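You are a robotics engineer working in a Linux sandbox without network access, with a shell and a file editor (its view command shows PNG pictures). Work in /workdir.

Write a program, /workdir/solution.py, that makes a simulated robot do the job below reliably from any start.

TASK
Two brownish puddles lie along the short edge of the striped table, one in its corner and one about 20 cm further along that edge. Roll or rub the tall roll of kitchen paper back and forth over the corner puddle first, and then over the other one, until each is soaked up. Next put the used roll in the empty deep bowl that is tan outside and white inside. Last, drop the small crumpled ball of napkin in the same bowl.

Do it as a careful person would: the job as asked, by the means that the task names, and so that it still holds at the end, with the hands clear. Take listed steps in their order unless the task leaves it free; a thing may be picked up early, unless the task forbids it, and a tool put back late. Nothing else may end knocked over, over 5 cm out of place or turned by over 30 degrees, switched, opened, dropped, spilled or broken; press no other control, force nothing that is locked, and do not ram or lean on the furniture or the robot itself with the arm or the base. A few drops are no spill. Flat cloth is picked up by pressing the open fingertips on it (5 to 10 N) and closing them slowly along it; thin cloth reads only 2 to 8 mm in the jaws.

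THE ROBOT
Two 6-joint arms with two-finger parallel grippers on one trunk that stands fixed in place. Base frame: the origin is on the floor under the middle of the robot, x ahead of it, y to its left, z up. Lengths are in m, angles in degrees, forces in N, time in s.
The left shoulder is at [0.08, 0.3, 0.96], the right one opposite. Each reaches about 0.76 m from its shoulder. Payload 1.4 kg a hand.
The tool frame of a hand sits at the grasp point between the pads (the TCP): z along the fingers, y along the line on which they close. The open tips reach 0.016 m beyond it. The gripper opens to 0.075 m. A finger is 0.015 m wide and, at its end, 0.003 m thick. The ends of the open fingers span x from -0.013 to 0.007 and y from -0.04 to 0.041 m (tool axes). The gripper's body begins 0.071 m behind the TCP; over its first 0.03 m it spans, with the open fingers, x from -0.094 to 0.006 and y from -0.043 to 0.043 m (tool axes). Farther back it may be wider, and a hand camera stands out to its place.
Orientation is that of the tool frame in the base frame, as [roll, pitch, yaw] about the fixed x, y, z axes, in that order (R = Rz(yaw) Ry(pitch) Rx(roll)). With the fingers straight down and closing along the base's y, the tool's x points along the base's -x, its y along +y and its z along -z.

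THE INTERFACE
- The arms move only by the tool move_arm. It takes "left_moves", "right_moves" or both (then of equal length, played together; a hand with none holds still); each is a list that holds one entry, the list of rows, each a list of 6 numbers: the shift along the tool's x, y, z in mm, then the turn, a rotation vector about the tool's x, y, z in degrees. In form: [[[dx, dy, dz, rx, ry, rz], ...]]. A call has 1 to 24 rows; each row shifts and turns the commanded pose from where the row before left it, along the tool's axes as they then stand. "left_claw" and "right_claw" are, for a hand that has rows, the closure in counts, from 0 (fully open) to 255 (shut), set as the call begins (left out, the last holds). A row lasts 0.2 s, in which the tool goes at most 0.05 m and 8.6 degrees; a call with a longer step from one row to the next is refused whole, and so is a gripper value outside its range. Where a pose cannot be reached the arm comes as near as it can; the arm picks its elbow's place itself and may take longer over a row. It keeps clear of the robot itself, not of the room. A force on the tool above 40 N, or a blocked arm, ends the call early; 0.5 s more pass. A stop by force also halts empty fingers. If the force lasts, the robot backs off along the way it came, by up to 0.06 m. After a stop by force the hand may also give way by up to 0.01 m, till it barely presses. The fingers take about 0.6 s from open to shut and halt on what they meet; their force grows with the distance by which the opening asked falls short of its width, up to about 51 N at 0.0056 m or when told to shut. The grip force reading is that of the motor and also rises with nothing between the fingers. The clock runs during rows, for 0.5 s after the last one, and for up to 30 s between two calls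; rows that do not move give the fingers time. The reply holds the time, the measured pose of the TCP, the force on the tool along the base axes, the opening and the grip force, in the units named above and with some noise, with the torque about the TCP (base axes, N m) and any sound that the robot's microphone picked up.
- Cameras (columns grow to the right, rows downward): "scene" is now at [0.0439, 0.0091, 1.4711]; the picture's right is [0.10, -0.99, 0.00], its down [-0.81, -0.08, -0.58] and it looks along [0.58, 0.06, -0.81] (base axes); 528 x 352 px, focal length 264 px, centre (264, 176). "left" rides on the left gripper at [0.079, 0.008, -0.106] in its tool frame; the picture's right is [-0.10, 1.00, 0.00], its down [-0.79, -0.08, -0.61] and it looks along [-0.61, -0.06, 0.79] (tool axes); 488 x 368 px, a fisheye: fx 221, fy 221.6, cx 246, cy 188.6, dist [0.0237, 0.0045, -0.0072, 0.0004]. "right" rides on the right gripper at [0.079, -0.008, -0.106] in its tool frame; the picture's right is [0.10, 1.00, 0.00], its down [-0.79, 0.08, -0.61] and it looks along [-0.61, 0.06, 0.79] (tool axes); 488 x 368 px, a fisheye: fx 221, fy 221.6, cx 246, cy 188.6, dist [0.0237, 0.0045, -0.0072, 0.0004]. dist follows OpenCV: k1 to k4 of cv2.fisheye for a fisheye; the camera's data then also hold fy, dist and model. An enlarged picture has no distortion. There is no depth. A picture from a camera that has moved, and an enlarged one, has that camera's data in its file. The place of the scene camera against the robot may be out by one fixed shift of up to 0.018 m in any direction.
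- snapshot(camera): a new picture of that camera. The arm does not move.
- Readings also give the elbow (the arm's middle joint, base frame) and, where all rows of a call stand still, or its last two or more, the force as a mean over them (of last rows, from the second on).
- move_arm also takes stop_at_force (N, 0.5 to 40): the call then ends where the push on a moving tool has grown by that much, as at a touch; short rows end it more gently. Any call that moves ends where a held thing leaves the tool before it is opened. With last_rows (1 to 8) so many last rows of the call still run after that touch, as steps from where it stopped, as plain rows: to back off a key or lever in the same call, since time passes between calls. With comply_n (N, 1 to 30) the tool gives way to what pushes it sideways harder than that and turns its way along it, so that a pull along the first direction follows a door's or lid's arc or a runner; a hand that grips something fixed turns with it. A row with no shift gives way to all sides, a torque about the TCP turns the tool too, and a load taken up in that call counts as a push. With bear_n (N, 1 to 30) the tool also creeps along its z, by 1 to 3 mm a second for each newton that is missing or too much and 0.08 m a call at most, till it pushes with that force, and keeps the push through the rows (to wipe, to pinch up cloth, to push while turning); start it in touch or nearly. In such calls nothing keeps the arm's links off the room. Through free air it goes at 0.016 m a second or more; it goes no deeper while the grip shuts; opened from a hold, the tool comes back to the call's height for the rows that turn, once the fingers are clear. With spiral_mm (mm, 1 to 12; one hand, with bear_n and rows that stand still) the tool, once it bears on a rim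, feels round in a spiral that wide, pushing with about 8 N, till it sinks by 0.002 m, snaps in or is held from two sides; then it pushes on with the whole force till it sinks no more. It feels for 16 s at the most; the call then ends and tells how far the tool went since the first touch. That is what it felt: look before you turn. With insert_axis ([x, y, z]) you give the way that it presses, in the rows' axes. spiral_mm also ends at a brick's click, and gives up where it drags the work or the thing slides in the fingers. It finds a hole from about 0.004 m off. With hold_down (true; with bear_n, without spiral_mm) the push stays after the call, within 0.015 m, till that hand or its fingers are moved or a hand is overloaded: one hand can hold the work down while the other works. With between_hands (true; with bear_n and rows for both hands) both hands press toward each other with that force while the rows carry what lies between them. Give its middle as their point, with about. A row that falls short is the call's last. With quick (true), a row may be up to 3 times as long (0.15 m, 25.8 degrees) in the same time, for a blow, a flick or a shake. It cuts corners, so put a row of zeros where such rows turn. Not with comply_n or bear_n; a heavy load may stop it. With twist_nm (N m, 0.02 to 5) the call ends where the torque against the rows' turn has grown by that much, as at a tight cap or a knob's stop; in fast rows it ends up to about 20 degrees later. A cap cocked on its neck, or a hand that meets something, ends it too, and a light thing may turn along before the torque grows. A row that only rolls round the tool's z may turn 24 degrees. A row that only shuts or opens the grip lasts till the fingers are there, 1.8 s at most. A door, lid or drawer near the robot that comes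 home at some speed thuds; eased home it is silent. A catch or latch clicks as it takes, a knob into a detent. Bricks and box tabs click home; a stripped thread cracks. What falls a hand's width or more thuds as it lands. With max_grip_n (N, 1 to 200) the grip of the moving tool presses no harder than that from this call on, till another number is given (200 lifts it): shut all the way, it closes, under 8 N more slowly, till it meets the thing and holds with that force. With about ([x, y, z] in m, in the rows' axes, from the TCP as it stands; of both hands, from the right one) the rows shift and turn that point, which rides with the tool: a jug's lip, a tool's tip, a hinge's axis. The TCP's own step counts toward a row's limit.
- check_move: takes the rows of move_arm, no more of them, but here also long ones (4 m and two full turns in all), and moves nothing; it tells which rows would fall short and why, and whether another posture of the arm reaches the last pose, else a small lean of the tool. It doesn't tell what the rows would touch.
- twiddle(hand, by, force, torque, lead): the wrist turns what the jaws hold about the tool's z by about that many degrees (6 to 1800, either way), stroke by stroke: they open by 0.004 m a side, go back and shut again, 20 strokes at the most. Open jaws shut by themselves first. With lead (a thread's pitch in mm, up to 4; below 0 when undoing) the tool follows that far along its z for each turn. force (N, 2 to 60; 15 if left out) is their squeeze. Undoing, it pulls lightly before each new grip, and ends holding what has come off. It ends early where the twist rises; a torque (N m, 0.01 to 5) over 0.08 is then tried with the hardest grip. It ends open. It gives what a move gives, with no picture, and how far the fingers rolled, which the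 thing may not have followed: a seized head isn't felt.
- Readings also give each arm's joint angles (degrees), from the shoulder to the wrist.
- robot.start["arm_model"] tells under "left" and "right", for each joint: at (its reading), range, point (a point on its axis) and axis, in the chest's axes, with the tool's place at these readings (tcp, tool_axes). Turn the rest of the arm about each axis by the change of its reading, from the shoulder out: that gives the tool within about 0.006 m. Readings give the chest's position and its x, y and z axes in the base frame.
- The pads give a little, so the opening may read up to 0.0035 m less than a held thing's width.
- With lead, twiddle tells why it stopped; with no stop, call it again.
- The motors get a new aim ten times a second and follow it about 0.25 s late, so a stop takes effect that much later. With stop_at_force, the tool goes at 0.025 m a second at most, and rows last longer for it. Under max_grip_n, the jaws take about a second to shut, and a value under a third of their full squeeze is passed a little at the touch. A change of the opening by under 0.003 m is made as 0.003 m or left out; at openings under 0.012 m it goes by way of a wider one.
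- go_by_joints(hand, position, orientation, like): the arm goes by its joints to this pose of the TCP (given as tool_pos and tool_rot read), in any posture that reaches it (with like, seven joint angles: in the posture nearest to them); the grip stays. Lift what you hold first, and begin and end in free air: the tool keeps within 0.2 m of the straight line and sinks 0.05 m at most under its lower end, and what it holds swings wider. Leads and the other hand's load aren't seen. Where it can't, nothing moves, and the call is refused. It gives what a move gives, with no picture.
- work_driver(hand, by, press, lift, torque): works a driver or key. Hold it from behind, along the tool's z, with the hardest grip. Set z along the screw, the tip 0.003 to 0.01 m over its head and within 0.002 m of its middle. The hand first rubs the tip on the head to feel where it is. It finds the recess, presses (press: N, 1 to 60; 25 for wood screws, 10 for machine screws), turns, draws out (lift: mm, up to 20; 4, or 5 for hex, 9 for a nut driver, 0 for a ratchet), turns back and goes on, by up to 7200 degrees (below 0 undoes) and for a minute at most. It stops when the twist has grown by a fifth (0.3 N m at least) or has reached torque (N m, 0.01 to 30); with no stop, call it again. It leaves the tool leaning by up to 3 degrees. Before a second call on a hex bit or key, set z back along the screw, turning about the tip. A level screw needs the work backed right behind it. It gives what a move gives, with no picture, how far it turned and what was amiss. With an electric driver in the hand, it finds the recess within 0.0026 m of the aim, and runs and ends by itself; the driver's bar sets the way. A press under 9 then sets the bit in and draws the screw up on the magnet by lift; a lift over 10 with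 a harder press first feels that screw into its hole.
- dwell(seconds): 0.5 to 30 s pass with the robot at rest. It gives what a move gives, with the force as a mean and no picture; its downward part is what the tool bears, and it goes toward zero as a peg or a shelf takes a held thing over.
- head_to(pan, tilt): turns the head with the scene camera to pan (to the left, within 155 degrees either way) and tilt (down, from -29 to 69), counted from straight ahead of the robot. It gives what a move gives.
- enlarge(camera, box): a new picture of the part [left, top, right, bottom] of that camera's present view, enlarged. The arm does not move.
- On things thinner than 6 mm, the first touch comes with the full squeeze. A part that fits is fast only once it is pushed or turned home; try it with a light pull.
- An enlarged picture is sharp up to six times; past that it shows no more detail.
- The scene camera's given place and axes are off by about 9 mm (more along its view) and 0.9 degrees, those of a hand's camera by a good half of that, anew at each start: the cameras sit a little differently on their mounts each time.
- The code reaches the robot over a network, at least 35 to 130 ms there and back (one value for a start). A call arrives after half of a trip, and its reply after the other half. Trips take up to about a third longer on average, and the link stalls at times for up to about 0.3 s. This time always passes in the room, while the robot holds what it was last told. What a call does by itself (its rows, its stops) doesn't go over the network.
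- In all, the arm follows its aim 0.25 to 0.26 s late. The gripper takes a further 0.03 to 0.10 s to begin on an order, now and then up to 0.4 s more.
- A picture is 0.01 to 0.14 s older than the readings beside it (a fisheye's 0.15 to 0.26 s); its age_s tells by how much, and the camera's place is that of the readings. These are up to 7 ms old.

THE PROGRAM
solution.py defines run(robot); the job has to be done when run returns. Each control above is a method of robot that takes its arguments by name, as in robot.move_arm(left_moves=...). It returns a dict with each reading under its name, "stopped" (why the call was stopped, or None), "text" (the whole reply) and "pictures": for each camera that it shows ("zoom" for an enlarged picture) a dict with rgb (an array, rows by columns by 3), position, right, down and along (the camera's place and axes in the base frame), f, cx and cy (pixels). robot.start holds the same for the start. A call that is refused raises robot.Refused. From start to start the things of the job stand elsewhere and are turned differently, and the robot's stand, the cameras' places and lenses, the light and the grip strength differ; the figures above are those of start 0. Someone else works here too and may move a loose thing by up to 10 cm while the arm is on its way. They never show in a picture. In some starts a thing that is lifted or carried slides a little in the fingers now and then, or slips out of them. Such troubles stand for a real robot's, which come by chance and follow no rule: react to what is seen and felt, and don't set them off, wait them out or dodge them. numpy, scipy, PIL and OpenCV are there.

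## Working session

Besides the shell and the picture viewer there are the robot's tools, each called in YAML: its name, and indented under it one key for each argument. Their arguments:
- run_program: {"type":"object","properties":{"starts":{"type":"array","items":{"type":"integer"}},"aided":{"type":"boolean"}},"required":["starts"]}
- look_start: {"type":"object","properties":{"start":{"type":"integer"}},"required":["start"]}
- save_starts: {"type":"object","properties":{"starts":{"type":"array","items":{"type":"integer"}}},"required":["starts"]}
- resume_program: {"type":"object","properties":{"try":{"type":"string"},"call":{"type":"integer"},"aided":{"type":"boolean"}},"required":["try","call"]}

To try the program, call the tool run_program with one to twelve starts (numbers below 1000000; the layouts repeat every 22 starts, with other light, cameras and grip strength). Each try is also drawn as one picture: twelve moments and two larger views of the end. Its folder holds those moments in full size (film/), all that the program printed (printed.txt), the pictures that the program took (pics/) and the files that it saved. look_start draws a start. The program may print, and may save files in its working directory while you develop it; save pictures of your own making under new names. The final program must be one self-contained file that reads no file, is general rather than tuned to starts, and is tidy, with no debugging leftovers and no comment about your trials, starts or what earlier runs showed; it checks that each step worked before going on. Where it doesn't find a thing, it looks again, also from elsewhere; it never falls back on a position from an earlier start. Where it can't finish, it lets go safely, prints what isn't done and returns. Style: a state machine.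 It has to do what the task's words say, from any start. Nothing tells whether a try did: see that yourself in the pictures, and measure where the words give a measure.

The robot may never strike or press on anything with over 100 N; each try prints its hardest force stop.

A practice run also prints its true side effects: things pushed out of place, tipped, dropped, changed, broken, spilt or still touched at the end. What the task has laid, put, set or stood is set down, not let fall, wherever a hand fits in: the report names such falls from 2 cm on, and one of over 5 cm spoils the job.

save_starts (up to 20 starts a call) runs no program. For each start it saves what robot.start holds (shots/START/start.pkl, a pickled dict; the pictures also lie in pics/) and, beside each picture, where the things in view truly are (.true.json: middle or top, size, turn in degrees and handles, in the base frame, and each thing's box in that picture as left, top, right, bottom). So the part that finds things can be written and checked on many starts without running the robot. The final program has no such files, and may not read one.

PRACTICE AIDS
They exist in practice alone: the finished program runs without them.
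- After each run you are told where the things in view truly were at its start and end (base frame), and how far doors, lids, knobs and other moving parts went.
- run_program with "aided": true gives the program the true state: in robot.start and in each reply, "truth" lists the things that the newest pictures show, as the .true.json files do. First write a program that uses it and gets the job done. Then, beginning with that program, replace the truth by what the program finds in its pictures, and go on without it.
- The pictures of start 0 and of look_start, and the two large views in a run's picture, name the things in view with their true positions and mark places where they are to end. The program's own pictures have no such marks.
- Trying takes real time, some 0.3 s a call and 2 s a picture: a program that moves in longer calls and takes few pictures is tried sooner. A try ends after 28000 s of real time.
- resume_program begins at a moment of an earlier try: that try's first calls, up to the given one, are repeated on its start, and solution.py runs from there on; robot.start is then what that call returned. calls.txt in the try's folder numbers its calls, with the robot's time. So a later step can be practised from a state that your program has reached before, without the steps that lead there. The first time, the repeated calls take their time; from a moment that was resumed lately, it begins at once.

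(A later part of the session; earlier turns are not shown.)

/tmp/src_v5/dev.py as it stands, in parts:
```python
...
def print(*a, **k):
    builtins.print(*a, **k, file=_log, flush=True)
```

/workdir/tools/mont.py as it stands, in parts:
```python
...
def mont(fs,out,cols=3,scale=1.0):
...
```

run_program:
  starts: [200,201,202,203,204,205,206,207,208,209,210,211]

```text
start 200: the program ran to its end; ended at 172 s after 142 calls; force stops 0; side effects: none; picture: runs/034_start200/film.png
truly, at the start (base frame, m): kitchen roll middle [0.733, 0.137, 0.949], turned 65.0 degrees; enamel bowl middle [0.54, -0.18, 0.915], turned -90.0 degrees; crumpled napkin middle [0.639, 0.122, 0.87], turned -43.0 degrees; dough crate middle [0.625, -0.445, 0.896], turned -86.0 degrees; dough crate lid middle [0.625, -0.445, 0.945], turned -86.0 degrees; striped cloth middle [0.628, -0.44, 0.946], its own corners [[0.397, -0.287, 0.933], [0.433, -0.62, 0.925], [0.843, -0.589, 0.928], [0.814, -0.273, 0.908]], 92% lying open
truly, at the end (base frame, m): kitchen roll middle [0.53, -0.171, 0.953], turned 21.0 degrees; enamel bowl middle [0.54, -0.18, 0.915], turned -90.0 degrees; crumpled napkin middle [0.59, -0.175, 0.875], turned -80.0 degrees; dough crate middle [0.625, -0.445, 0.896], turned -86.0 degrees; dough crate lid middle [0.625, -0.445, 0.945], turned -86.0 degrees; striped cloth middle [0.628, -0.44, 0.946], its own corners [[0.397, -0.287, 0.933], [0.433, -0.62, 0.925], [0.843, -0.589, 0.928], [0.814, -0.273, 0.908]], 92% lying open
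truly, parts that move: red storage box latch turns from 0 (shut) to 80 (open) degrees: -0 at the start, -0 to -0 on the way, -0 at the end; red storage box lid turns from 0 (shut) to 110 (open) degrees: -0 at the start, -0 to -0 on the way, -0 at the end

start 201: the program ran to its end; ended at 289 s after 250 calls; force stops 0; side effects: none; picture: runs/034_start201/film.png
truly, at the start (base frame, m): kitchen roll middle [0.604, 0.133, 0.949], turned 99.0 degrees; enamel bowl middle [0.54, -0.18, 0.915], turned -90.0 degrees; crumpled napkin middle [0.641, -0.016, 0.87], turned 104.0 degrees; dough crate middle [0.625, -0.445, 0.896], turned -86.0 degrees; dough crate lid middle [0.625, -0.445, 0.945], turned -86.0 degrees; striped cloth middle [0.628, -0.44, 0.946], its own corners [[0.396, -0.291, 0.931], [0.433, -0.62, 0.925], [0.843, -0.589, 0.928], [0.814, -0.273, 0.907]], 92% lying open
truly, at the end (base frame, m): kitchen roll middle [0.521, -0.176, 0.953], turned 20.0 degrees; enamel bowl middle [0.54, -0.18, 0.915], turned -90.0 degrees; crumpled napkin middle [0.582, -0.157, 0.874], turned -5.0 degrees; dough crate middle [0.625, -0.445, 0.896], turned -86.0 degrees; dough crate lid middle [0.625, -0.445, 0.945], turned -86.0 degrees; striped cloth middle [0.628, -0.44, 0.946], its own corners [[0.396, -0.291, 0.931], [0.433, -0.62, 0.925], [0.843, -0.589, 0.928], [0.814, -0.273, 0.907]], 92% lying open
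truly, parts that move: red storage box latch turns from 0 (shut) to 80 (open) degrees: -0 at the start, -0 to -0 on the way, -0 at the end

start 202: the program ran to its end; ended at 229 s after 182 calls; force stops 0; side effects: none; picture: runs/034_start202/film.png
truly, at the start (base frame, m): kitchen roll middle [0.581, 0.142, 0.949], turned 99.0 degrees; enamel bowl middle [0.54, -0.13, 0.915], turned -90.0 degrees; crumpled napkin middle [0.626, 0.034, 0.87], turned 95.0 degrees; dough crate middle [0.625, -0.395, 0.896], turned -86.0 degrees; dough crate lid middle [0.625, -0.395, 0.945], turned -86.0 degrees; striped cloth middle [0.628, -0.39, 0.946], its own corners [[0.397, -0.237, 0.933], [0.433, -0.57, 0.925], [0.843, -0.539, 0.928], [0.814, -0.223, 0.907]], 92% lying open
truly, at the end (base frame, m): kitchen roll middle [0.531, -0.134, 0.953], turned 26.0 degrees; enamel bowl middle [0.54, -0.13, 0.915], turned -90.0 degrees; crumpled napkin middle [0.587, -0.114, 0.874], turned 70.0 degrees; dough crate middle [0.625, -0.395, 0.896], turned -86.0 degrees; dough crate lid middle [0.625, -0.395, 0.945], turned -86.0 degrees; striped cloth middle [0.628, -0.39, 0.946], its own corners [[0.397, -0.237, 0.933], [0.433, -0.57, 0.925], [0.843, -0.539, 0.928], [0.814, -0.223, 0.907]], 92% lying open
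truly, parts that move: red storage box latch turns from 0 (shut) to 80 (open) degrees: -0 at the start, -0 to -0 on the way, -0 at the end

start 203: the program ran to its end; ended at 269 s after 233 calls; force stops 0; side effects: none; picture: runs/034_start203/film.png
truly, at the start (base frame, m): kitchen roll middle [0.625, 0.139, 0.949], turned 132.0 degrees; enamel bowl middle [0.49, -0.18, 0.915], turned -90.0 degrees; crumpled napkin middle [0.563, 0.007, 0.87], turned 159.0 degrees; striped cloth middle [0.578, -0.44, 0.946], its own corners [[0.347, -0.287, 0.933], [0.383, -0.62, 0.925], [0.793, -0.589, 0.928], [0.764, -0.273, 0.908]], 92% lying open; dough crate middle [0.575, -0.445, 0.896], turned -86.0 degrees
truly, at the end (base frame, m): kitchen roll middle [0.491, -0.183, 0.953], turned 20.0 degrees; enamel bowl middle [0.49, -0.18, 0.915], turned -90.0 degrees; crumpled napkin middle [0.459, -0.141, 0.874], turned -142.0 degrees; striped cloth middle [0.578, -0.44, 0.946], its own corners [[0.347, -0.287, 0.933], [0.383, -0.62, 0.925], [0.793, -0.589, 0.928], [0.764, -0.273, 0.908]], 92% lying open; dough crate middle [0.575, -0.445, 0.896], turned -86.0 degrees
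truly, parts that move: red storage box latch turns from 0 (shut) to 80 (open) degrees: -0 at the start, -0 to -0 on the way, -0 at the end; red storage box lid turns from 0 (shut) to 110 (open) degrees: -0 at the start, -0 to -0 on the way, -0 at the end

start 204: the program ran to its end; ended at 234 s after 189 calls; force stops 0; side effects: none; picture: runs/034_start204/film.png
truly, at the start (base frame, m): kitchen roll middle [0.751, 0.14, 0.949], turned 3.0 degrees; enamel bowl middle [0.54, -0.18, 0.915], turned -90.0 degrees; crumpled napkin middle [0.629, 0.028, 0.87], turned -52.0 degrees; dough crate middle [0.625, -0.445, 0.896], turned -86.0 degrees; dough crate lid middle [0.625, -0.445, 0.945], turned -86.0 degrees; striped cloth middle [0.628, -0.44, 0.946], its own corners [[0.397, -0.287, 0.933], [0.433, -0.62, 0.925], [0.843, -0.589, 0.928], [0.814, -0.273, 0.907]], 92% lying open
truly, at the end (base frame, m): kitchen roll middle [0.519, -0.178, 0.953], turned 28.0 degrees; enamel bowl middle [0.54, -0.18, 0.915], turned -90.0 degrees; crumpled napkin middle [0.574, -0.139, 0.872], turned 17.0 degrees; dough crate middle [0.625, -0.445, 0.896], turned -86.0 degrees; dough crate lid middle [0.625, -0.445, 0.945], turned -86.0 degrees; striped cloth middle [0.628, -0.44, 0.946], its own corners [[0.397, -0.287, 0.933], [0.433, -0.62, 0.925], [0.843, -0.589, 0.928], [0.814, -0.273, 0.907]], 92% lying open
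truly, parts that move: red storage box latch turns from 0 (shut) to 80 (open) degrees: -0 at the start, -0 to -0 on the way, -0 at the end; red storage box lid turns from 0 (shut) to 110 (open) degrees: -0 at the start, -0 to -0 on the way, -0 at the end

start 205: the program ran to its end; ended at 326 s after 275 calls; force stops 0; side effects: none; picture: runs/034_start205/film.png
truly, at the start (base frame, m): kitchen roll middle [0.635, 0.199, 0.949], turned -46.0 degrees; enamel bowl middle [0.49, -0.18, 0.915], turned -90.0 degrees; crumpled napkin middle [0.623, -0.13, 0.87], turned -84.0 degrees; striped cloth middle [0.578, -0.44, 0.946], its own corners [[0.347, -0.287, 0.933], [0.383, -0.62, 0.925], [0.793, -0.589, 0.928], [0.764, -0.273, 0.908]], 92% lying open; dough crate middle [0.575, -0.445, 0.896], turned -86.0 degrees
truly, at the end (base frame, m): kitchen roll middle [0.455, -0.152, 0.955], turned 18.0 degrees; enamel bowl middle [0.49, -0.18, 0.915], turned -90.0 degrees; striped cloth middle [0.578, -0.44, 0.946], its own corners [[0.347, -0.287, 0.933], [0.383, -0.62, 0.925], [0.793, -0.589, 0.928], [0.764, -0.273, 0.908]], 92% lying open; dough crate middle [0.575, -0.445, 0.896], turned -86.0 degrees
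truly, parts that move: red storage box latch turns from 0 (shut) to 80 (open) degrees: -0 at the start, -0 to -0 on the way, -0 at the end; red storage box lid turns from 0 (shut) to 110 (open) degrees: -0 at the start, -0 to -0 on the way, -0 at the end

start 206: the program ran to its end; ended at 234 s after 200 calls; force stops 0; side effects: none; picture: runs/034_start206/film.png
truly, at the start (base frame, m): kitchen roll middle [0.623, 0.163, 0.949], turned 138.0 degrees; enamel bowl middle [0.49, -0.13, 0.915], turned -90.0 degrees; crumpled napkin middle [0.592, 0.028, 0.87], turned 19.0 degrees; striped cloth middle [0.578, -0.39, 0.946], its own corners [[0.347, -0.237, 0.933], [0.383, -0.57, 0.925], [0.793, -0.539, 0.928], [0.764, -0.223, 0.908]], 92% lying open; dough crate middle [0.575, -0.395, 0.896], turned -86.0 degrees
truly, at the end (base frame, m): kitchen roll middle [0.472, -0.137, 0.953], turned 23.0 degrees; enamel bowl middle [0.49, -0.13, 0.915], turned -90.0 degrees; crumpled napkin middle [0.542, -0.115, 0.874], turned -82.0 degrees; striped cloth middle [0.578, -0.39, 0.946], its own corners [[0.347, -0.237, 0.933], [0.383, -0.57, 0.925], [0.793, -0.539, 0.928], [0.764, -0.223, 0.908]], 92% lying open; dough crate middle [0.575, -0.395, 0.896], turned -86.0 degrees
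truly, parts that move: red storage box latch turns from 0 (shut) to 80 (open) degrees: -0 at the start, -0 to -0 on the way, -0 at the end

start 207: the program ran to its end; ended at 529 s after 478 calls; force stops 0; side effects: none; picture: runs/034_start207/film.png
truly, at the start (base frame, m): kitchen roll middle [0.78, 0.105, 0.949], turned -36.0 degrees; enamel bowl middle [0.59, -0.18, 0.915], turned -90.0 degrees; crumpled napkin middle [0.698, -0.006, 0.87], turned -132.0 degrees; dough crate middle [0.675, -0.445, 0.896], turned -86.0 degrees; dough crate lid middle [0.675, -0.445, 0.945], turned -86.0 degrees; striped cloth middle [0.678, -0.44, 0.946], its own corners [[0.447, -0.287, 0.933], [0.483, -0.62, 0.925], [0.893, -0.589, 0.928], [0.864, -0.273, 0.908]], 92% lying open
truly, at the end (base frame, m): kitchen roll middle [0.59, -0.172, 0.953], turned 28.0 degrees; enamel bowl middle [0.59, -0.18, 0.915], turned -90.0 degrees; dough crate middle [0.675, -0.445, 0.896], turned -86.0 degrees; dough crate lid middle [0.675, -0.445, 0.945], turned -86.0 degrees; striped cloth middle [0.678, -0.44, 0.946], its own corners [[0.447, -0.287, 0.933], [0.483, -0.62, 0.925], [0.893, -0.589, 0.928], [0.864, -0.273, 0.908]], 92% lying open
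truly, parts that move: red storage box latch turns from 0 (shut) to 80 (open) degrees: -0 at the start, -0 to -0 on the way, -0 at the end; red storage box lid turns from 0 (shut) to 110 (open) degrees: -0 at the start, -0 to -0 on the way, -0 at the end

start 208: the program ran to its end; ended at 338 s after 294 calls; force stops 0; side effects: none; picture: runs/034_start208/film.png
truly, at the start (base frame, m): kitchen roll middle [0.793, 0.126, 0.949], turned -104.0 degrees; enamel bowl middle [0.59, -0.13, 0.915], turned -90.0 degrees; crumpled napkin middle [0.758, -0.059, 0.87], turned 177.0 degrees; dough crate middle [0.675, -0.395, 0.896], turned -86.0 degrees; dough crate lid middle [0.675, -0.395, 0.945], turned -86.0 degrees; striped cloth middle [0.678, -0.39, 0.946], its own corners [[0.447, -0.237, 0.933], [0.483, -0.57, 0.925], [0.893, -0.539, 0.928], [0.864, -0.223, 0.908]], 92% lying open
truly, at the end (base frame, m): kitchen roll middle [0.578, -0.122, 0.953], turned 11.0 degrees; enamel bowl middle [0.59, -0.13, 0.915], turned -90.0 degrees; crumpled napkin middle [0.634, -0.106, 0.874], turned -139.0 degrees; dough crate middle [0.675, -0.395, 0.896], turned -86.0 degrees; dough crate lid middle [0.675, -0.395, 0.945], turned -86.0 degrees; striped cloth middle [0.678, -0.39, 0.946], its own corners [[0.447, -0.237, 0.933], [0.483, -0.57, 0.925], [0.893, -0.539, 0.928], [0.864, -0.223, 0.908]], 92% lying open
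truly, parts that move: red storage box latch turns from 0 (shut) to 80 (open) degrees: -0 at the start, -0 to -0 on the way, -0 at the end; red storage box lid turns from 0 (shut) to 110 (open) degrees: -0 at the start, -0 to -0 on the way, -0 at the end

start 209: the program ran to its end; ended at 348 s after 309 calls; force stops 0; side effects: none; picture: runs/034_start209/film.png
truly, at the start (base frame, m): kitchen roll middle [0.795, 0.103, 0.949], turned 114.0 degrees; enamel bowl middle [0.59, -0.23, 0.915], turned -90.0 degrees; crumpled napkin middle [0.76, -0.161, 0.87], turned -115.0 degrees; dough crate middle [0.675, -0.495, 0.896], turned -86.0 degrees; dough crate lid middle [0.675, -0.495, 0.945], turned -86.0 degrees; striped cloth middle [0.678, -0.49, 0.946], its own corners [[0.447, -0.337, 0.933], [0.483, -0.67, 0.925], [0.893, -0.639, 0.928], [0.864, -0.323, 0.908]], 92% lying open
truly, at the end (base frame, m): kitchen roll middle [0.582, -0.234, 0.953], turned -30.0 degrees; enamel bowl middle [0.59, -0.23, 0.915], turned -90.0 degrees; crumpled napkin middle [0.584, -0.177, 0.873], turned -111.0 degrees; dough crate middle [0.675, -0.495, 0.896], turned -86.0 degrees; dough crate lid middle [0.675, -0.495, 0.945], turned -86.0 degrees; striped cloth middle [0.678, -0.49, 0.946], its own corners [[0.447, -0.337, 0.933], [0.483, -0.67, 0.925], [0.893, -0.639, 0.928], [0.864, -0.323, 0.908]], 92% lying open
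truly, parts that move: red storage box latch turns from 0 (shut) to 80 (open) degrees: -0 at the start, -0 to -0 on the way, -0 at the end; red storage box lid turns from 0 (shut) to 110 (open) degrees: -0 at the start, -0 to -0 on the way, -0 at the end

start 210: the program ran to its end; ended at 415 s after 368 calls; force stops 0; side effects: none; picture: runs/034_start210/film.png
truly, at the start (base frame, m): kitchen roll middle [0.727, 0.164, 0.949], turned -162.0 degrees; enamel bowl middle [0.59, -0.23, 0.915], turned -90.0 degrees; crumpled napkin middle [0.752, -0.033, 0.87], turned 48.0 degrees; dough crate middle [0.675, -0.495, 0.896], turned -86.0 degrees; dough crate lid middle [0.675, -0.495, 0.945], turned -86.0 degrees; striped cloth middle [0.678, -0.49, 0.946], its own corners [[0.447, -0.337, 0.933], [0.483, -0.67, 0.925], [0.893, -0.639, 0.928], [0.864, -0.323, 0.908]], 92% lying open
truly, at the end (base frame, m): kitchen roll middle [0.581, -0.224, 0.953], turned 26.0 degrees; enamel bowl middle [0.59, -0.23, 0.915], turned -90.0 degrees; dough crate middle [0.675, -0.495, 0.896], turned -86.0 degrees; dough crate lid middle [0.675, -0.495, 0.945], turned -86.0 degrees; striped cloth middle [0.678, -0.49, 0.946], its own corners [[0.447, -0.337, 0.933], [0.483, -0.67, 0.925], [0.893, -0.639, 0.928], [0.864, -0.323, 0.908]], 92% lying open
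truly, parts that move: red storage box latch turns from 0 (shut) to 80 (open) degrees: -0 at the start, -0 to -0 on the way, -0 at the end; red storage box lid turns from 0 (shut) to 110 (open) degrees: -0 at the start, -0 to -0 on the way, -0 at the end

start 211: the program ran to its end; ended at 218 s after 183 calls; force stops 0; side effects: none; picture: runs/034_start211/film.png
truly, at the start (base frame, m): kitchen roll middle [0.707, 0.211, 0.949], turned 4.0 degrees; enamel bowl middle [0.49, -0.13, 0.915], turned -90.0 degrees; crumpled napkin middle [0.63, 0.036, 0.87], turned 146.0 degrees; striped cloth middle [0.578, -0.39, 0.946], its own corners [[0.347, -0.237, 0.933], [0.383, -0.57, 0.925], [0.793, -0.539, 0.928], [0.764, -0.223, 0.908]], 92% lying open; dough crate middle [0.575, -0.395, 0.896], turned -86.0 degrees
truly, at the end (base frame, m): kitchen roll middle [0.477, -0.124, 0.953], turned 3.0 degrees; enamel bowl middle [0.49, -0.13, 0.915], turned -90.0 degrees; crumpled napkin middle [0.527, -0.151, 0.872], turned 149.0 degrees; striped cloth middle [0.578, -0.39, 0.946], its own corners [[0.347, -0.237, 0.933], [0.383, -0.57, 0.925], [0.793, -0.539, 0.928], [0.764, -0.223, 0.908]], 92% lying open; dough crate middle [0.575, -0.395, 0.896], turned -86.0 degrees
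truly, parts that move: red storage box latch turns from 0 (shut) to 80 (open) degrees: -0 at the start, -0 to -0 on the way, -0 at the end; red storage box lid turns from 0 (shut) to 110 (open) degrees: -0 at the start, -0 to -0 on the way, -0 at the end
```

```bash
cd /workdir; wc -c runs/034_*/printed.txt; ls runs/034_start205/film runs/034_start205/pics | head -40; python3 -c "
from PIL import Image
import glob
for f in sorted(glob.glob('runs/034_start205/film/*')): print(f, Image.open(f).size)
print(Image.open('runs/034_start205/film.png').size)"
```

```text
0 runs/034_start200/printed.txt
0 runs/034_start201/printed.txt
0 runs/034_start202/printed.txt
0 runs/034_start203/printed.txt
0 runs/034_start204/printed.txt
0 runs/034_start205/printed.txt
0 runs/034_start206/printed.txt
0 runs/034_start207/printed.txt
0 runs/034_start208/printed.txt
0 runs/034_start209/printed.txt
0 runs/034_start210/printed.txt
0 runs/034_start211/printed.txt
0 total
runs/034_start205/film:
00_0s.png
01_23s.png
02_39s.png
03_63s.png
04_80s.png
05_101s.png
06_125s.png
07_157s.png
08_187s.png
09_236s.png
10_277s.png
11_326s.png

runs/034_start205/pics:
000_left.json
000_left.png
000_right.json
000_right.png
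000_scene.json
000_scene.png
002_scene.json
002_scene.png
005_zoom.json
005_zoom.png
006_zoom.json
006_zoom.png
007_zoom.json
007_zoom.png
008_zoom.json
008_zoom.png
012_left.json
012_left.png
016_left.json
016_left.png
018_zoom.json
018_zoom.png
020_zoom.json
020_zoom.png
021_zoom.json
runs/034_start205/film/00_0s.png (640, 400)
runs/034_start205/film/01_23s.png (640, 400)
runs/034_start205/film/02_39s.png (640, 400)
runs/034_start205/film/03_63s.png (640, 400)
runs/034_start205/film/04_80s.png (640, 400)
runs/034_start205/film/05_101s.png (640, 400)
runs/034_start205/film/06_125s.png (640, 400)
runs/034_start205/film/07_157s.png (640, 400)
runs/034_start205/film/08_187s.png (640, 400)
runs/034_start205/film/09_236s.png (640, 400)
runs/034_start205/film/10_277s.png (640, 400)
runs/034_start205/film/11_326s.png (640, 400)
(1280, 1000)
```

View /workdir/runs/034_start207/film.png

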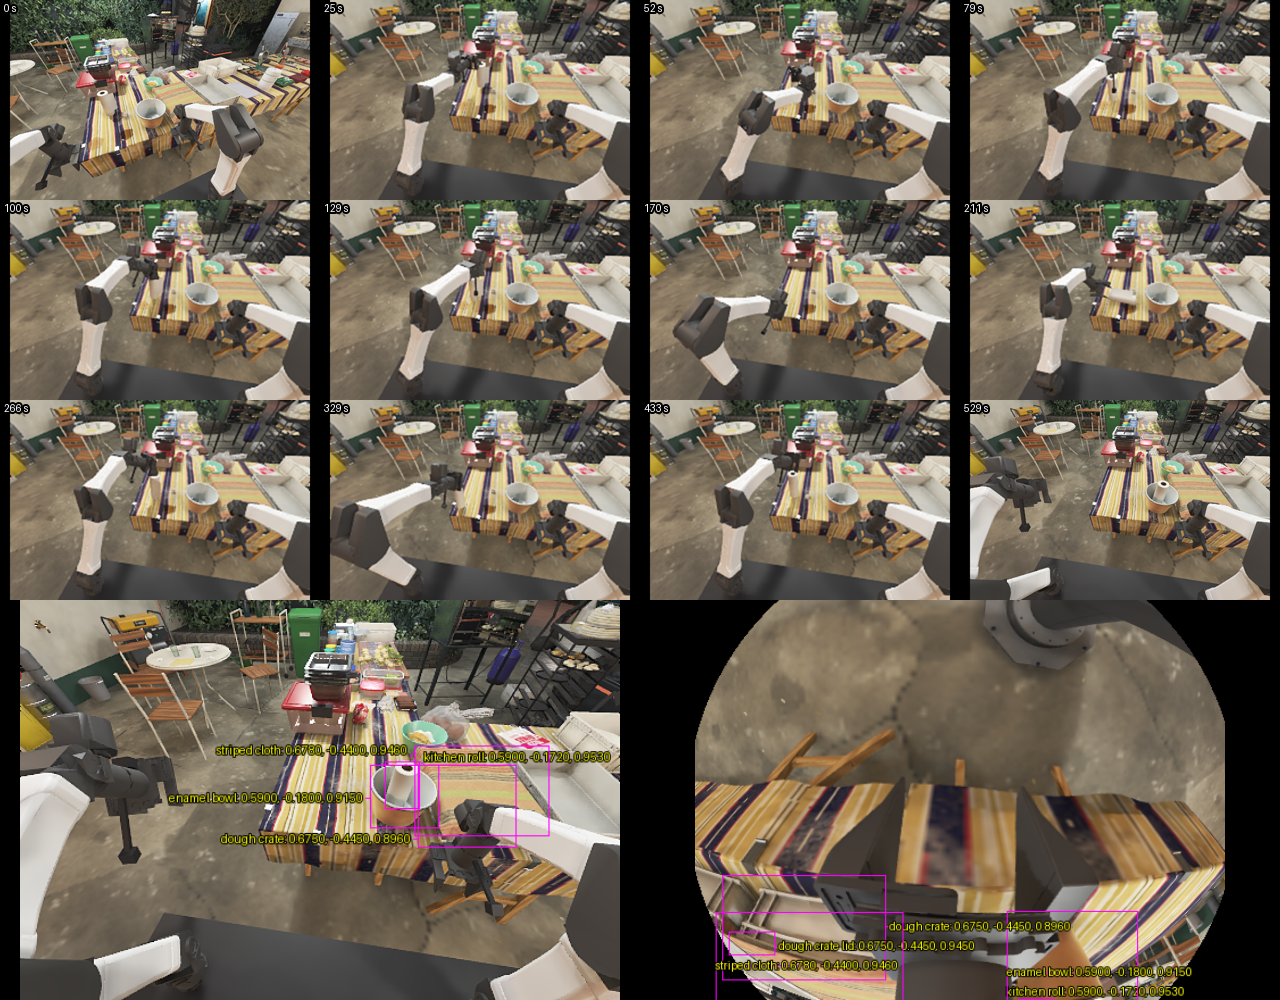

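```bash
cd /workdir && awk '$2>120 && $2<185' runs/034_start207/calls.txt | tr '\n' ';'; echo; ls runs/034_start207/pics/*.png | sed 's/.*\///' | tr '\n' ' '; cat tools/mont.py; grep -c go_by_joints runs/034_*/calls.txt
```

```text
110 121.7 s move_arm;111 122.4 s move_arm;112 123.2 s move_arm;113 123.9 s move_arm;114 124.0 s snapshot;115 126.2 s move_arm;116 126.9 s move_arm;117 127.7 s move_arm;118 128.4 s move_arm;119 129.2 s move_arm;120 129.9 s move_arm;121 130.7 s move_arm;122 131.4 s move_arm;123 132.2 s move_arm;124 132.9 s move_arm;125 133.7 s move_arm;126 134.4 s move_arm;127 136.4 s move_arm;128 137.7 s move_arm;129 139.4 s move_arm;130 140.2 s go_by_joints;131 141.9 s move_arm;132 143.7 s move_arm;133 146.8 s move_arm;134 146.8 s enlarge;135 147.2 s enlarge;136 147.7 s enlarge;137 148.8 s enlarge;138 152.3 s move_arm;139 153.3 s move_arm;140 154.0 s move_arm;141 154.1 s snapshot;142 156.2 s move_arm;143 157.0 s move_arm;144 157.7 s move_arm;145 158.5 s move_arm;146 158.5 s snapshot;147 160.6 s move_arm;148 161.3 s move_arm;149 162.1 s move_arm;150 162.8 s move_arm;151 163.6 s move_arm;152 164.3 s move_arm;153 165.1 s move_arm;154 165.8 s move_arm;155 166.6 s move_arm;156 167.3 s move_arm;157 168.1 s move_arm;158 170.2 s move_arm;159 172.3 s move_arm;160 175.9 s move_arm;161 176.7 s move_arm;162 177.4 s move_arm;163 178.2 s move_arm;164 178.9 s move_arm;165 179.7 s move_arm;166 180.4 s move_arm;167 181.2 s move_arm;168 182.0 s move_arm;169 182.8 s move_arm;170 183.5 s move_arm;171 184.3 s move_arm;
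000_left.png 000_right.png 000_scene.png 002_scene.png 005_zoom.png 006_zoom.png 007_zoom.png 008_zoom.png 012_left.png 016_left.png 018_zoom.png 020_zoom.png 021_zoom.png 022_zoom.png 028_left.png 033_left.png 048_zoom.png 051_left.png 071_zoom.png 072_zoom.png 073_zoom.png 080_left.png 085_left.png 102_zoom.png 104_left.png 118_zoom.png 119_zoom.png 120_zoom.png 127_left.png 133_left.png 156_zoom.png 157_zoom.png 158_zoom.png 159_zoom.png 164_left.png 169_left.png 210_zoom.png 211_zoom.png 212_zoom.png 213_zoom.png 219_left.png 224_left.png 250_zoom.png 252_left.png 264_zoom.png 265_zoom.png 266_zoom.png 272_left.png 278_left.png 295_zoom.png 297_left.png 309_zoom.png 310_zoom.png 311_zoom.png 317_left.png 322_left.png 339_left.png 356_zoom.png 358_zoom.png 361_left.png 376_zoom.png 378_zoom.png 380_zoom.png 382_left.png 383_zoom.png 384_zoom.png 385_zoom.png 388_left.png 401_zoom.png 403_left.png 405_zoom.png 407_left.png 423_zoom.png 424_zoom.png 425_zoom.png 430_left.png 436_left.png 454_zoom.png 456_left.png 457_zoom.png 458_zoom.png 459_zoom.png 462_zoom.png 464_left.png 481_zoom.png 482_zoom.png 484_zoom.png 485_zoom.png 486_zoom.png 487_zoom.png 491_left.png 492_zoom.png 510_zoom.png 516_zoom.png 517_zoom.png 518_zoom.png 521_left.png import cv2,sys,numpy as np,os
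def mont(fs,out,cols=3,scale=1.0):
    ims=[]
    for f in fs:
        im=cv2.imread(f) if isinstance(f,str) else f
        im=cv2.resize(im,None,fx=scale,fy=scale,interpolation=cv2.INTER_AREA if scale<1 else cv2.INTER_CUBIC)
        if isinstance(f,str): cv2.putText(im,os.path.basename(f)[:-4],(3,14),0,0.5,(0,255,255),1)
        ims.append(im)
    h=max(i.shape[0] for i in ims);w=max(i.shape[1] for i in ims)
    rows=(len(ims)+cols-1)//cols
    S=np.zeros((rows*h,cols*w,3),np.uint8)
    for k,i in enumerate(ims): S[k//cols*h:k//cols*h+i.shape[0],k%cols*w:k%cols*w+i.shape[1]]=i
    cv2.imwrite(out,S)
if __name__=='__main__':
    mont(sys.argv[3:],'/workdir/view/m.png',int(sys.argv[1]),float(sys.argv[2]))
runs/034_start200/calls.txt:0
runs/034_start201/calls.txt:0
runs/034_start202/calls.txt:0
runs/034_start203/calls.txt:0
runs/034_start204/calls.txt:0
runs/034_start205/calls.txt:1
runs/034_start206/calls.txt:0
runs/034_start207/calls.txt:1
runs/034_start208/calls.txt:0
runs/034_start209/calls.txt:0
runs/034_start210/calls.txt:0
runs/034_start211/calls.txt:0
```

```bash
cd /workdir/runs/034_start207/pics && python3 ../../../tools/mont.py 4 0.75 022_zoom.png 028_left.png 033_left.png 048_zoom.png 051_left.png 073_zoom.png 085_left.png 102_zoom.png 104_left.png 120_zoom.png 127_left.png 133_left.png 156_zoom.png 158_zoom.png 164_left.png 169_left.png
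```

```text
(no output)
```

View /workdir/view/m.png

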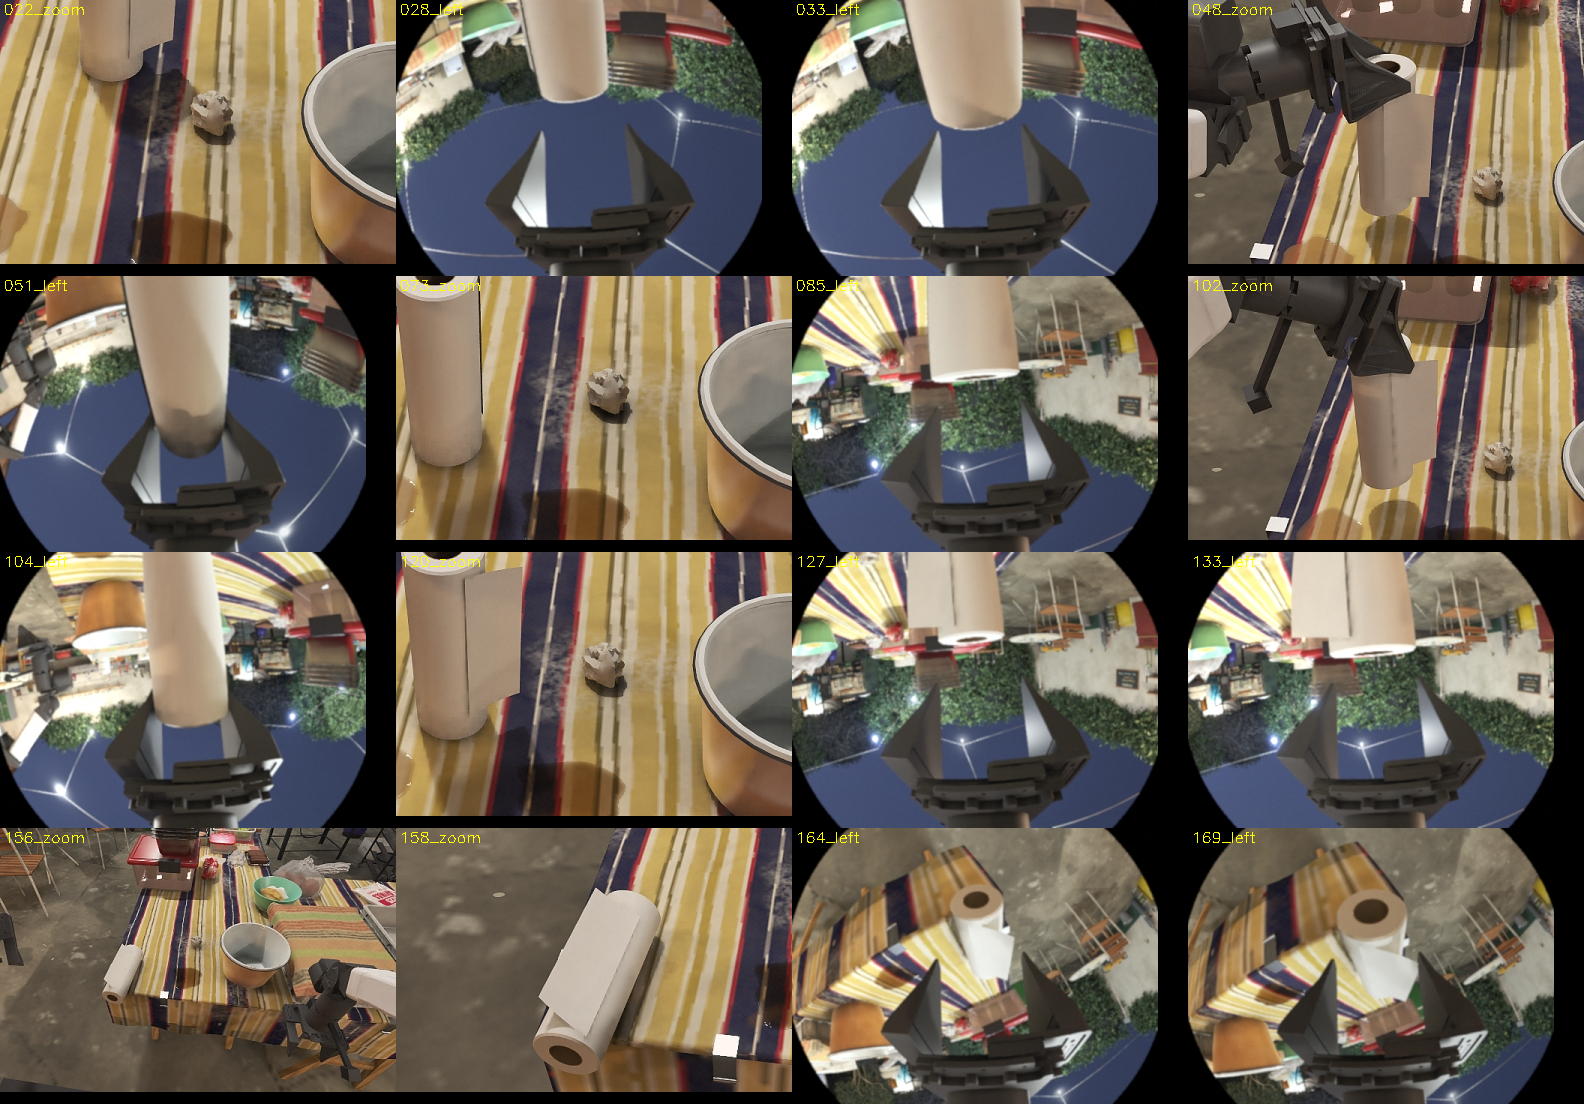

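```bash
cd /workdir && cat > tools/ends.py <<'EOF'
import sys, glob, cv2, numpy as np, os
sys.path.insert(0, '/workdir/tools')
from mont import mont
ims = []
for d in sorted(glob.glob(f'/workdir/runs/{sys.argv[1]}_start*')):
    f = sorted(glob.glob(d + '/film/*.png'))[-1]
    im = cv2.imread(f)[130:290, 220:480]
    im = cv2.resize(im, None, fx=2, fy=2, interpolation=cv2.INTER_CUBIC)
    cv2.putText(im, d.split('start')[-1], (3, 18), 0, 0.7, (0, 255, 255), 2)
    ims.append(im)
mont(ims, '/workdir/view/m.png', 3, 1.0)
EOF
python3 tools/ends.py 034
```

```text
(no output)
```

View /workdir/view/m.png

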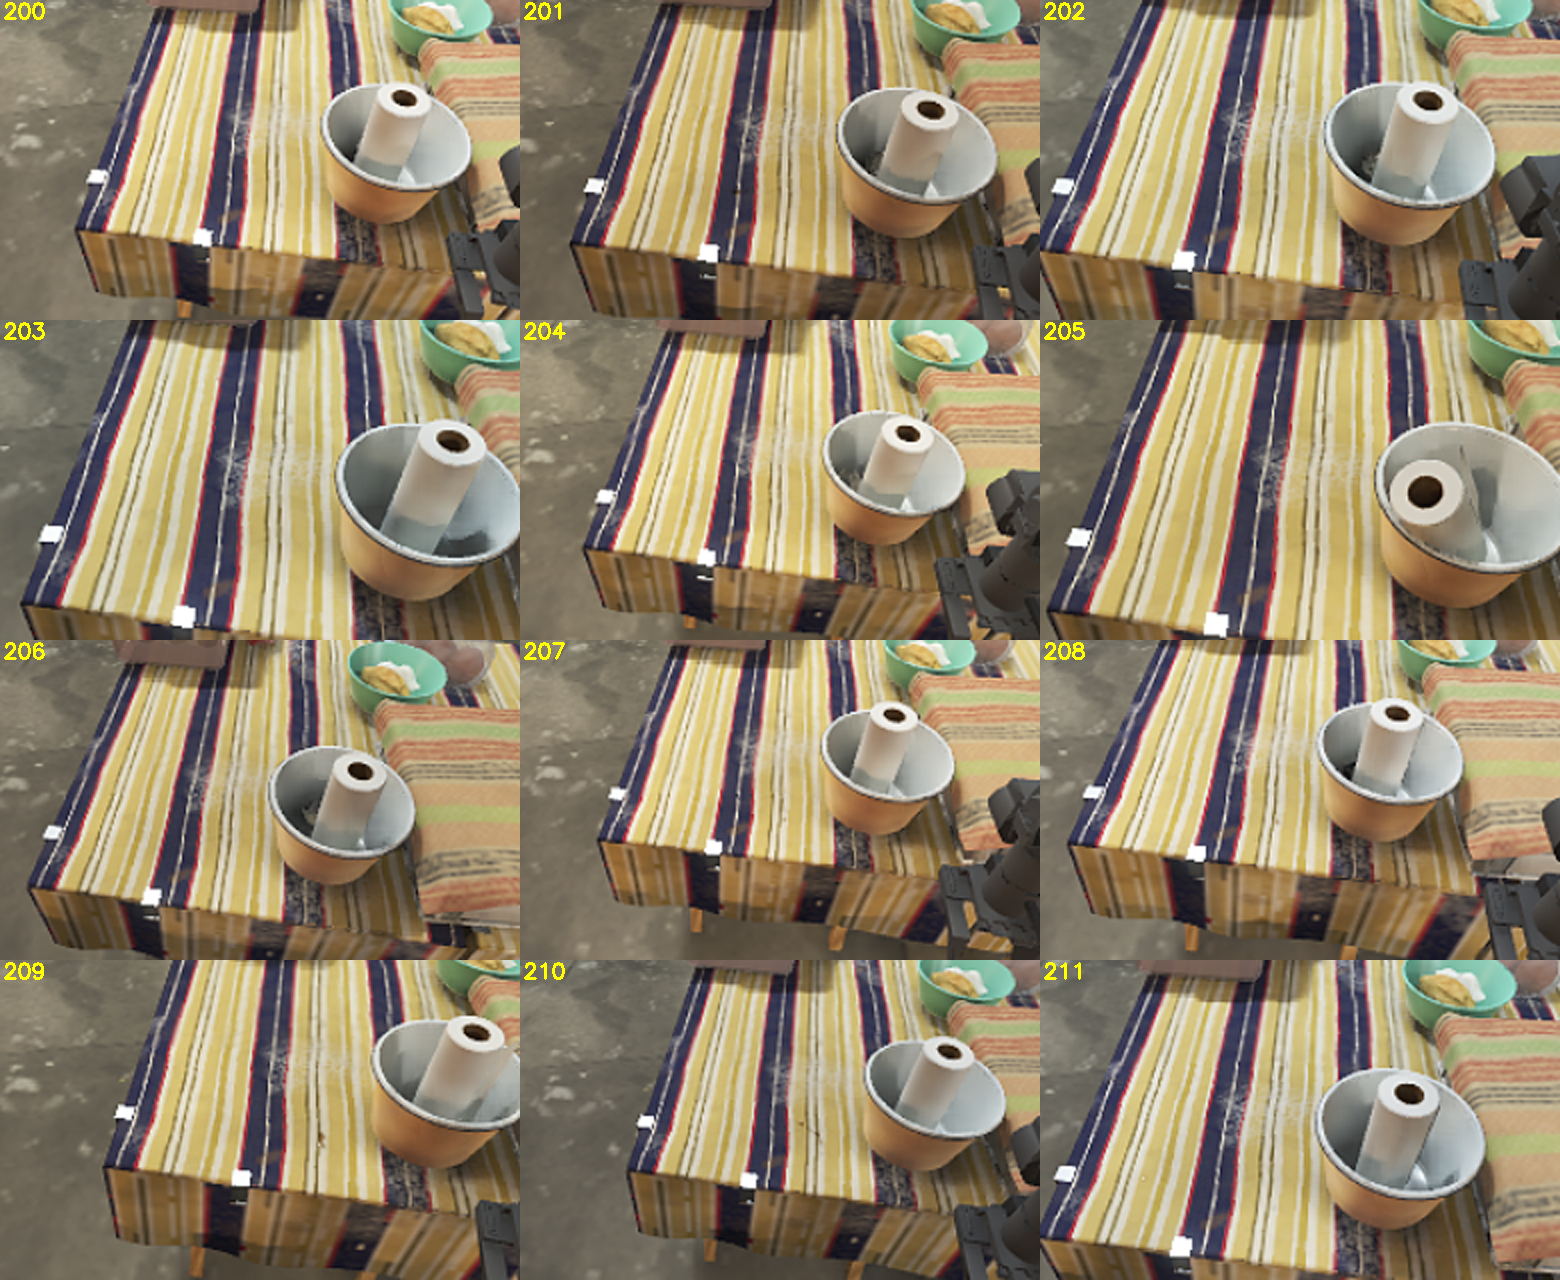

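```bash
cd /workdir && ls runs/034_start209/pics/*zoom.png | sed 's/.*\///' | tr '\n' ' '; echo; ls runs/034_start210/pics/*zoom.png | sed 's/.*\///' | tr '\n' ' '; echo; tail -n1 runs/034_start{205,207,210}/calls.txt;  awk '{print}' runs/034_start205/calls.txt | grep -B6 -A6 go_by
```

```text
005_zoom.png 006_zoom.png 007_zoom.png 008_zoom.png 018_zoom.png 020_zoom.png 021_zoom.png 022_zoom.png 048_zoom.png 071_zoom.png 072_zoom.png 073_zoom.png 099_zoom.png 118_zoom.png 119_zoom.png 120_zoom.png 162_zoom.png 164_zoom.png 166_zoom.png 182_zoom.png 184_zoom.png 198_zoom.png 200_zoom.png 203_zoom.png 206_zoom.png 207_zoom.png 208_zoom.png 235_zoom.png 238_zoom.png 239_zoom.png 240_zoom.png 263_zoom.png 266_zoom.png 267_zoom.png 268_zoom.png 284_zoom.png 287_zoom.png 288_zoom.png 289_zoom.png 292_zoom.png 312_zoom.png 313_zoom.png 315_zoom.png 316_zoom.png 317_zoom.png 318_zoom.png 322_zoom.png 338_zoom.png 344_zoom.png 
005_zoom.png 006_zoom.png 007_zoom.png 008_zoom.png 018_zoom.png 020_zoom.png 021_zoom.png 022_zoom.png 057_zoom.png 075_zoom.png 076_zoom.png 077_zoom.png 110_zoom.png 127_zoom.png 128_zoom.png 129_zoom.png 159_zoom.png 176_zoom.png 177_zoom.png 178_zoom.png 203_zoom.png 219_zoom.png 220_zoom.png 221_zoom.png 266_zoom.png 269_zoom.png 271_zoom.png 286_zoom.png 288_zoom.png 291_zoom.png 294_zoom.png 295_zoom.png 296_zoom.png 320_zoom.png 323_zoom.png 324_zoom.png 325_zoom.png 347_zoom.png 350_zoom.png 351_zoom.png 352_zoom.png 354_zoom.png 371_zoom.png 372_zoom.png 374_zoom.png 375_zoom.png 376_zoom.png 377_zoom.png 381_zoom.png 397_zoom.png 403_zoom.png 404_zoom.png 405_zoom.png 
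==> runs/034_start205/calls.txt <==
275 326.2 s move_arm

==> runs/034_start207/calls.txt <==
478 529.4 s move_arm

==> runs/034_start210/calls.txt <==
368 415.3 s move_arm
104 118.9 s move_arm
105 119.0 s enlarge
106 121.8 s move_arm
107 121.8 s enlarge
108 124.7 s move_arm
109 125.8 s move_arm
110 126.6 s go_by_joints
111 128.5 s move_arm
112 130.5 s move_arm
113 133.7 s move_arm
114 133.7 s enlarge
115 134.1 s enlarge
116 138.9 s move_arm
```

```bash
cd /workdir/runs && python3 ../tools/mont.py 3 1 034_start209/pics/{166,184,200,207,239,317}_zoom.png 034_start210/pics/{271,288,295,324,351,405}_zoom.png
```

```text
(no output)
```

View /workdir/view/m.png

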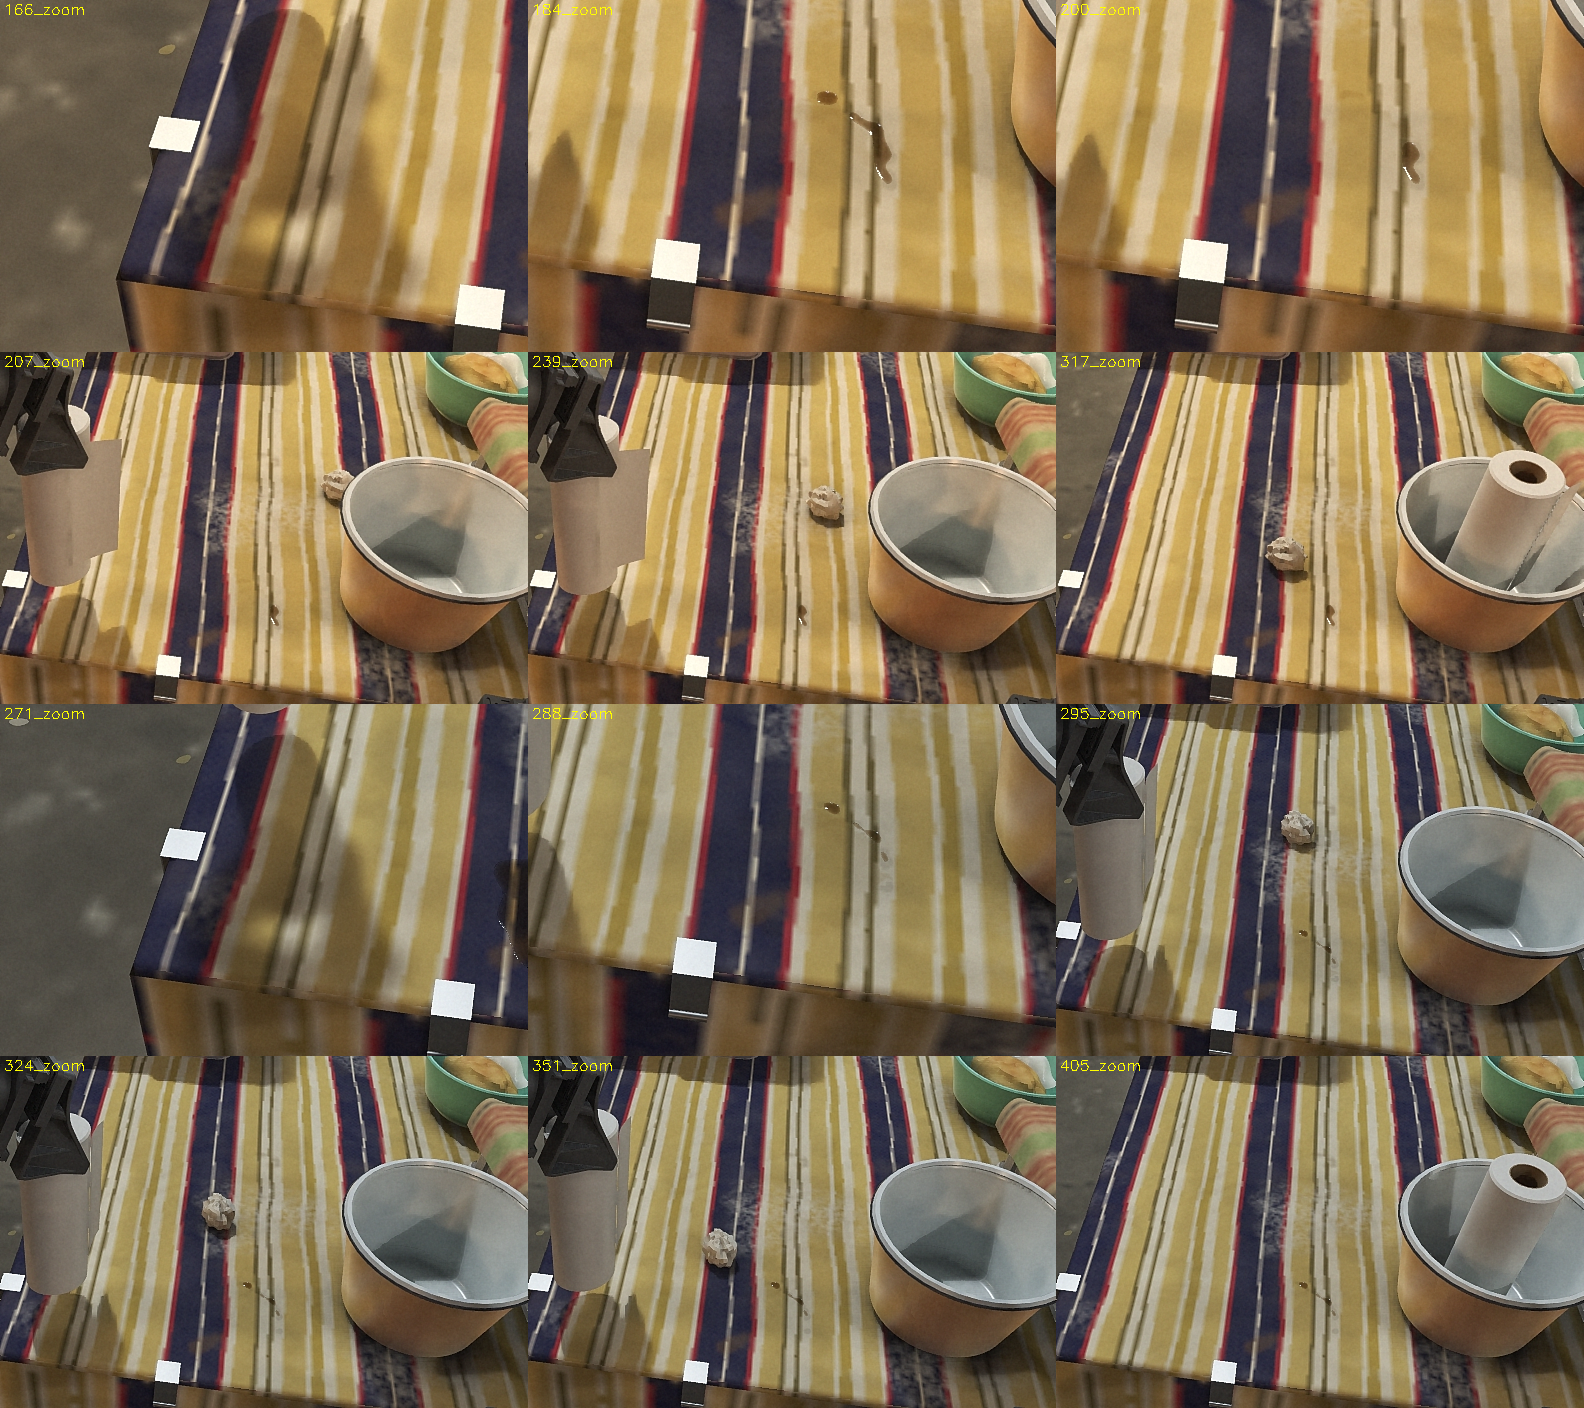

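```bash
cd /workdir && cat > /tmp/peek.py <<'EOF'
import numpy as np
from scipy.spatial.transform import Rotation
def run(robot):
    r = robot.start
    print(r['time_s'], r['left_tool_pos'], r['left_tool_rot'], r['left_finger_gap'], r['left_ft_force'], r.get('stopped'), r.get('sound'))
    r = robot.snapshot(camera='scene')
    for t in r.get('truth', []):
        if t['name'] in ('kitchen roll', 'crumpled napkin'): print(t['name'], t['centre'], t.get('tilt'), t.get('yaw'))
    robot.snapshot(camera='left')
    robot.enlarge(camera='scene', box=[170, 60, 346, 177])
EOF
cp /tmp/peek.py solution.py
```

```text
(no output)
```

resume_program:
  try: "034_start207"
  call: 127
  aided: true

```text
start 207: the program ran to its end; ended at 137 s after 3 calls; force stops 0; side effects: kitchen roll is still touched; picture: runs/035_start207/film.png
truly, at the start (base frame, m): kitchen roll middle [0.78, 0.105, 0.949], turned -36.0 degrees; enamel bowl middle [0.59, -0.18, 0.915], turned -90.0 degrees; crumpled napkin middle [0.698, -0.006, 0.87], turned -132.0 degrees; dough crate middle [0.675, -0.445, 0.896], turned -86.0 degrees; dough crate lid middle [0.675, -0.445, 0.945], turned -86.0 degrees; striped cloth middle [0.678, -0.44, 0.946], its own corners [[0.447, -0.287, 0.933], [0.483, -0.62, 0.925], [0.893, -0.589, 0.928], [0.864, -0.273, 0.908]], 92% lying open
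truly, at the end (base frame, m): kitchen roll middle [0.623, 0.133, 0.949], turned -41.0 degrees; enamel bowl middle [0.59, -0.18, 0.915], turned -90.0 degrees; crumpled napkin middle [0.698, -0.006, 0.87], turned -132.0 degrees; red storage box latch middle [1.023, 0.137, 0.996], turned to -0.0 degrees (shut 0.0, open 80.0); dough crate middle [0.675, -0.445, 0.896], turned -86.0 degrees; dough crate lid middle [0.675, -0.445, 0.945], turned -86.0 degrees; striped cloth middle [0.678, -0.44, 0.946], its own corners [[0.447, -0.287, 0.933], [0.483, -0.62, 0.925], [0.893, -0.589, 0.928], [0.864, -0.273, 0.908]], 92% lying open
truly, parts that move: red storage box latch turns from 0 (shut) to 80 (open) degrees: -0 at the start, -0 to -0 on the way, -0 at the end; red storage box lid turns from 0 (shut) to 110 (open) degrees: -0 at the start, -0 to -0 on the way, -0 at the end
136.4 [0.6338, 0.1374, 1.0453] [-177.1, 63.7, -156.3] 0.0496 [4.5, -3.2, 1.3] None None
kitchen roll [0.623, 0.133, 0.949] 0 -41.0
crumpled napkin [0.698, -0.006, 0.87] 0 -132.0
```

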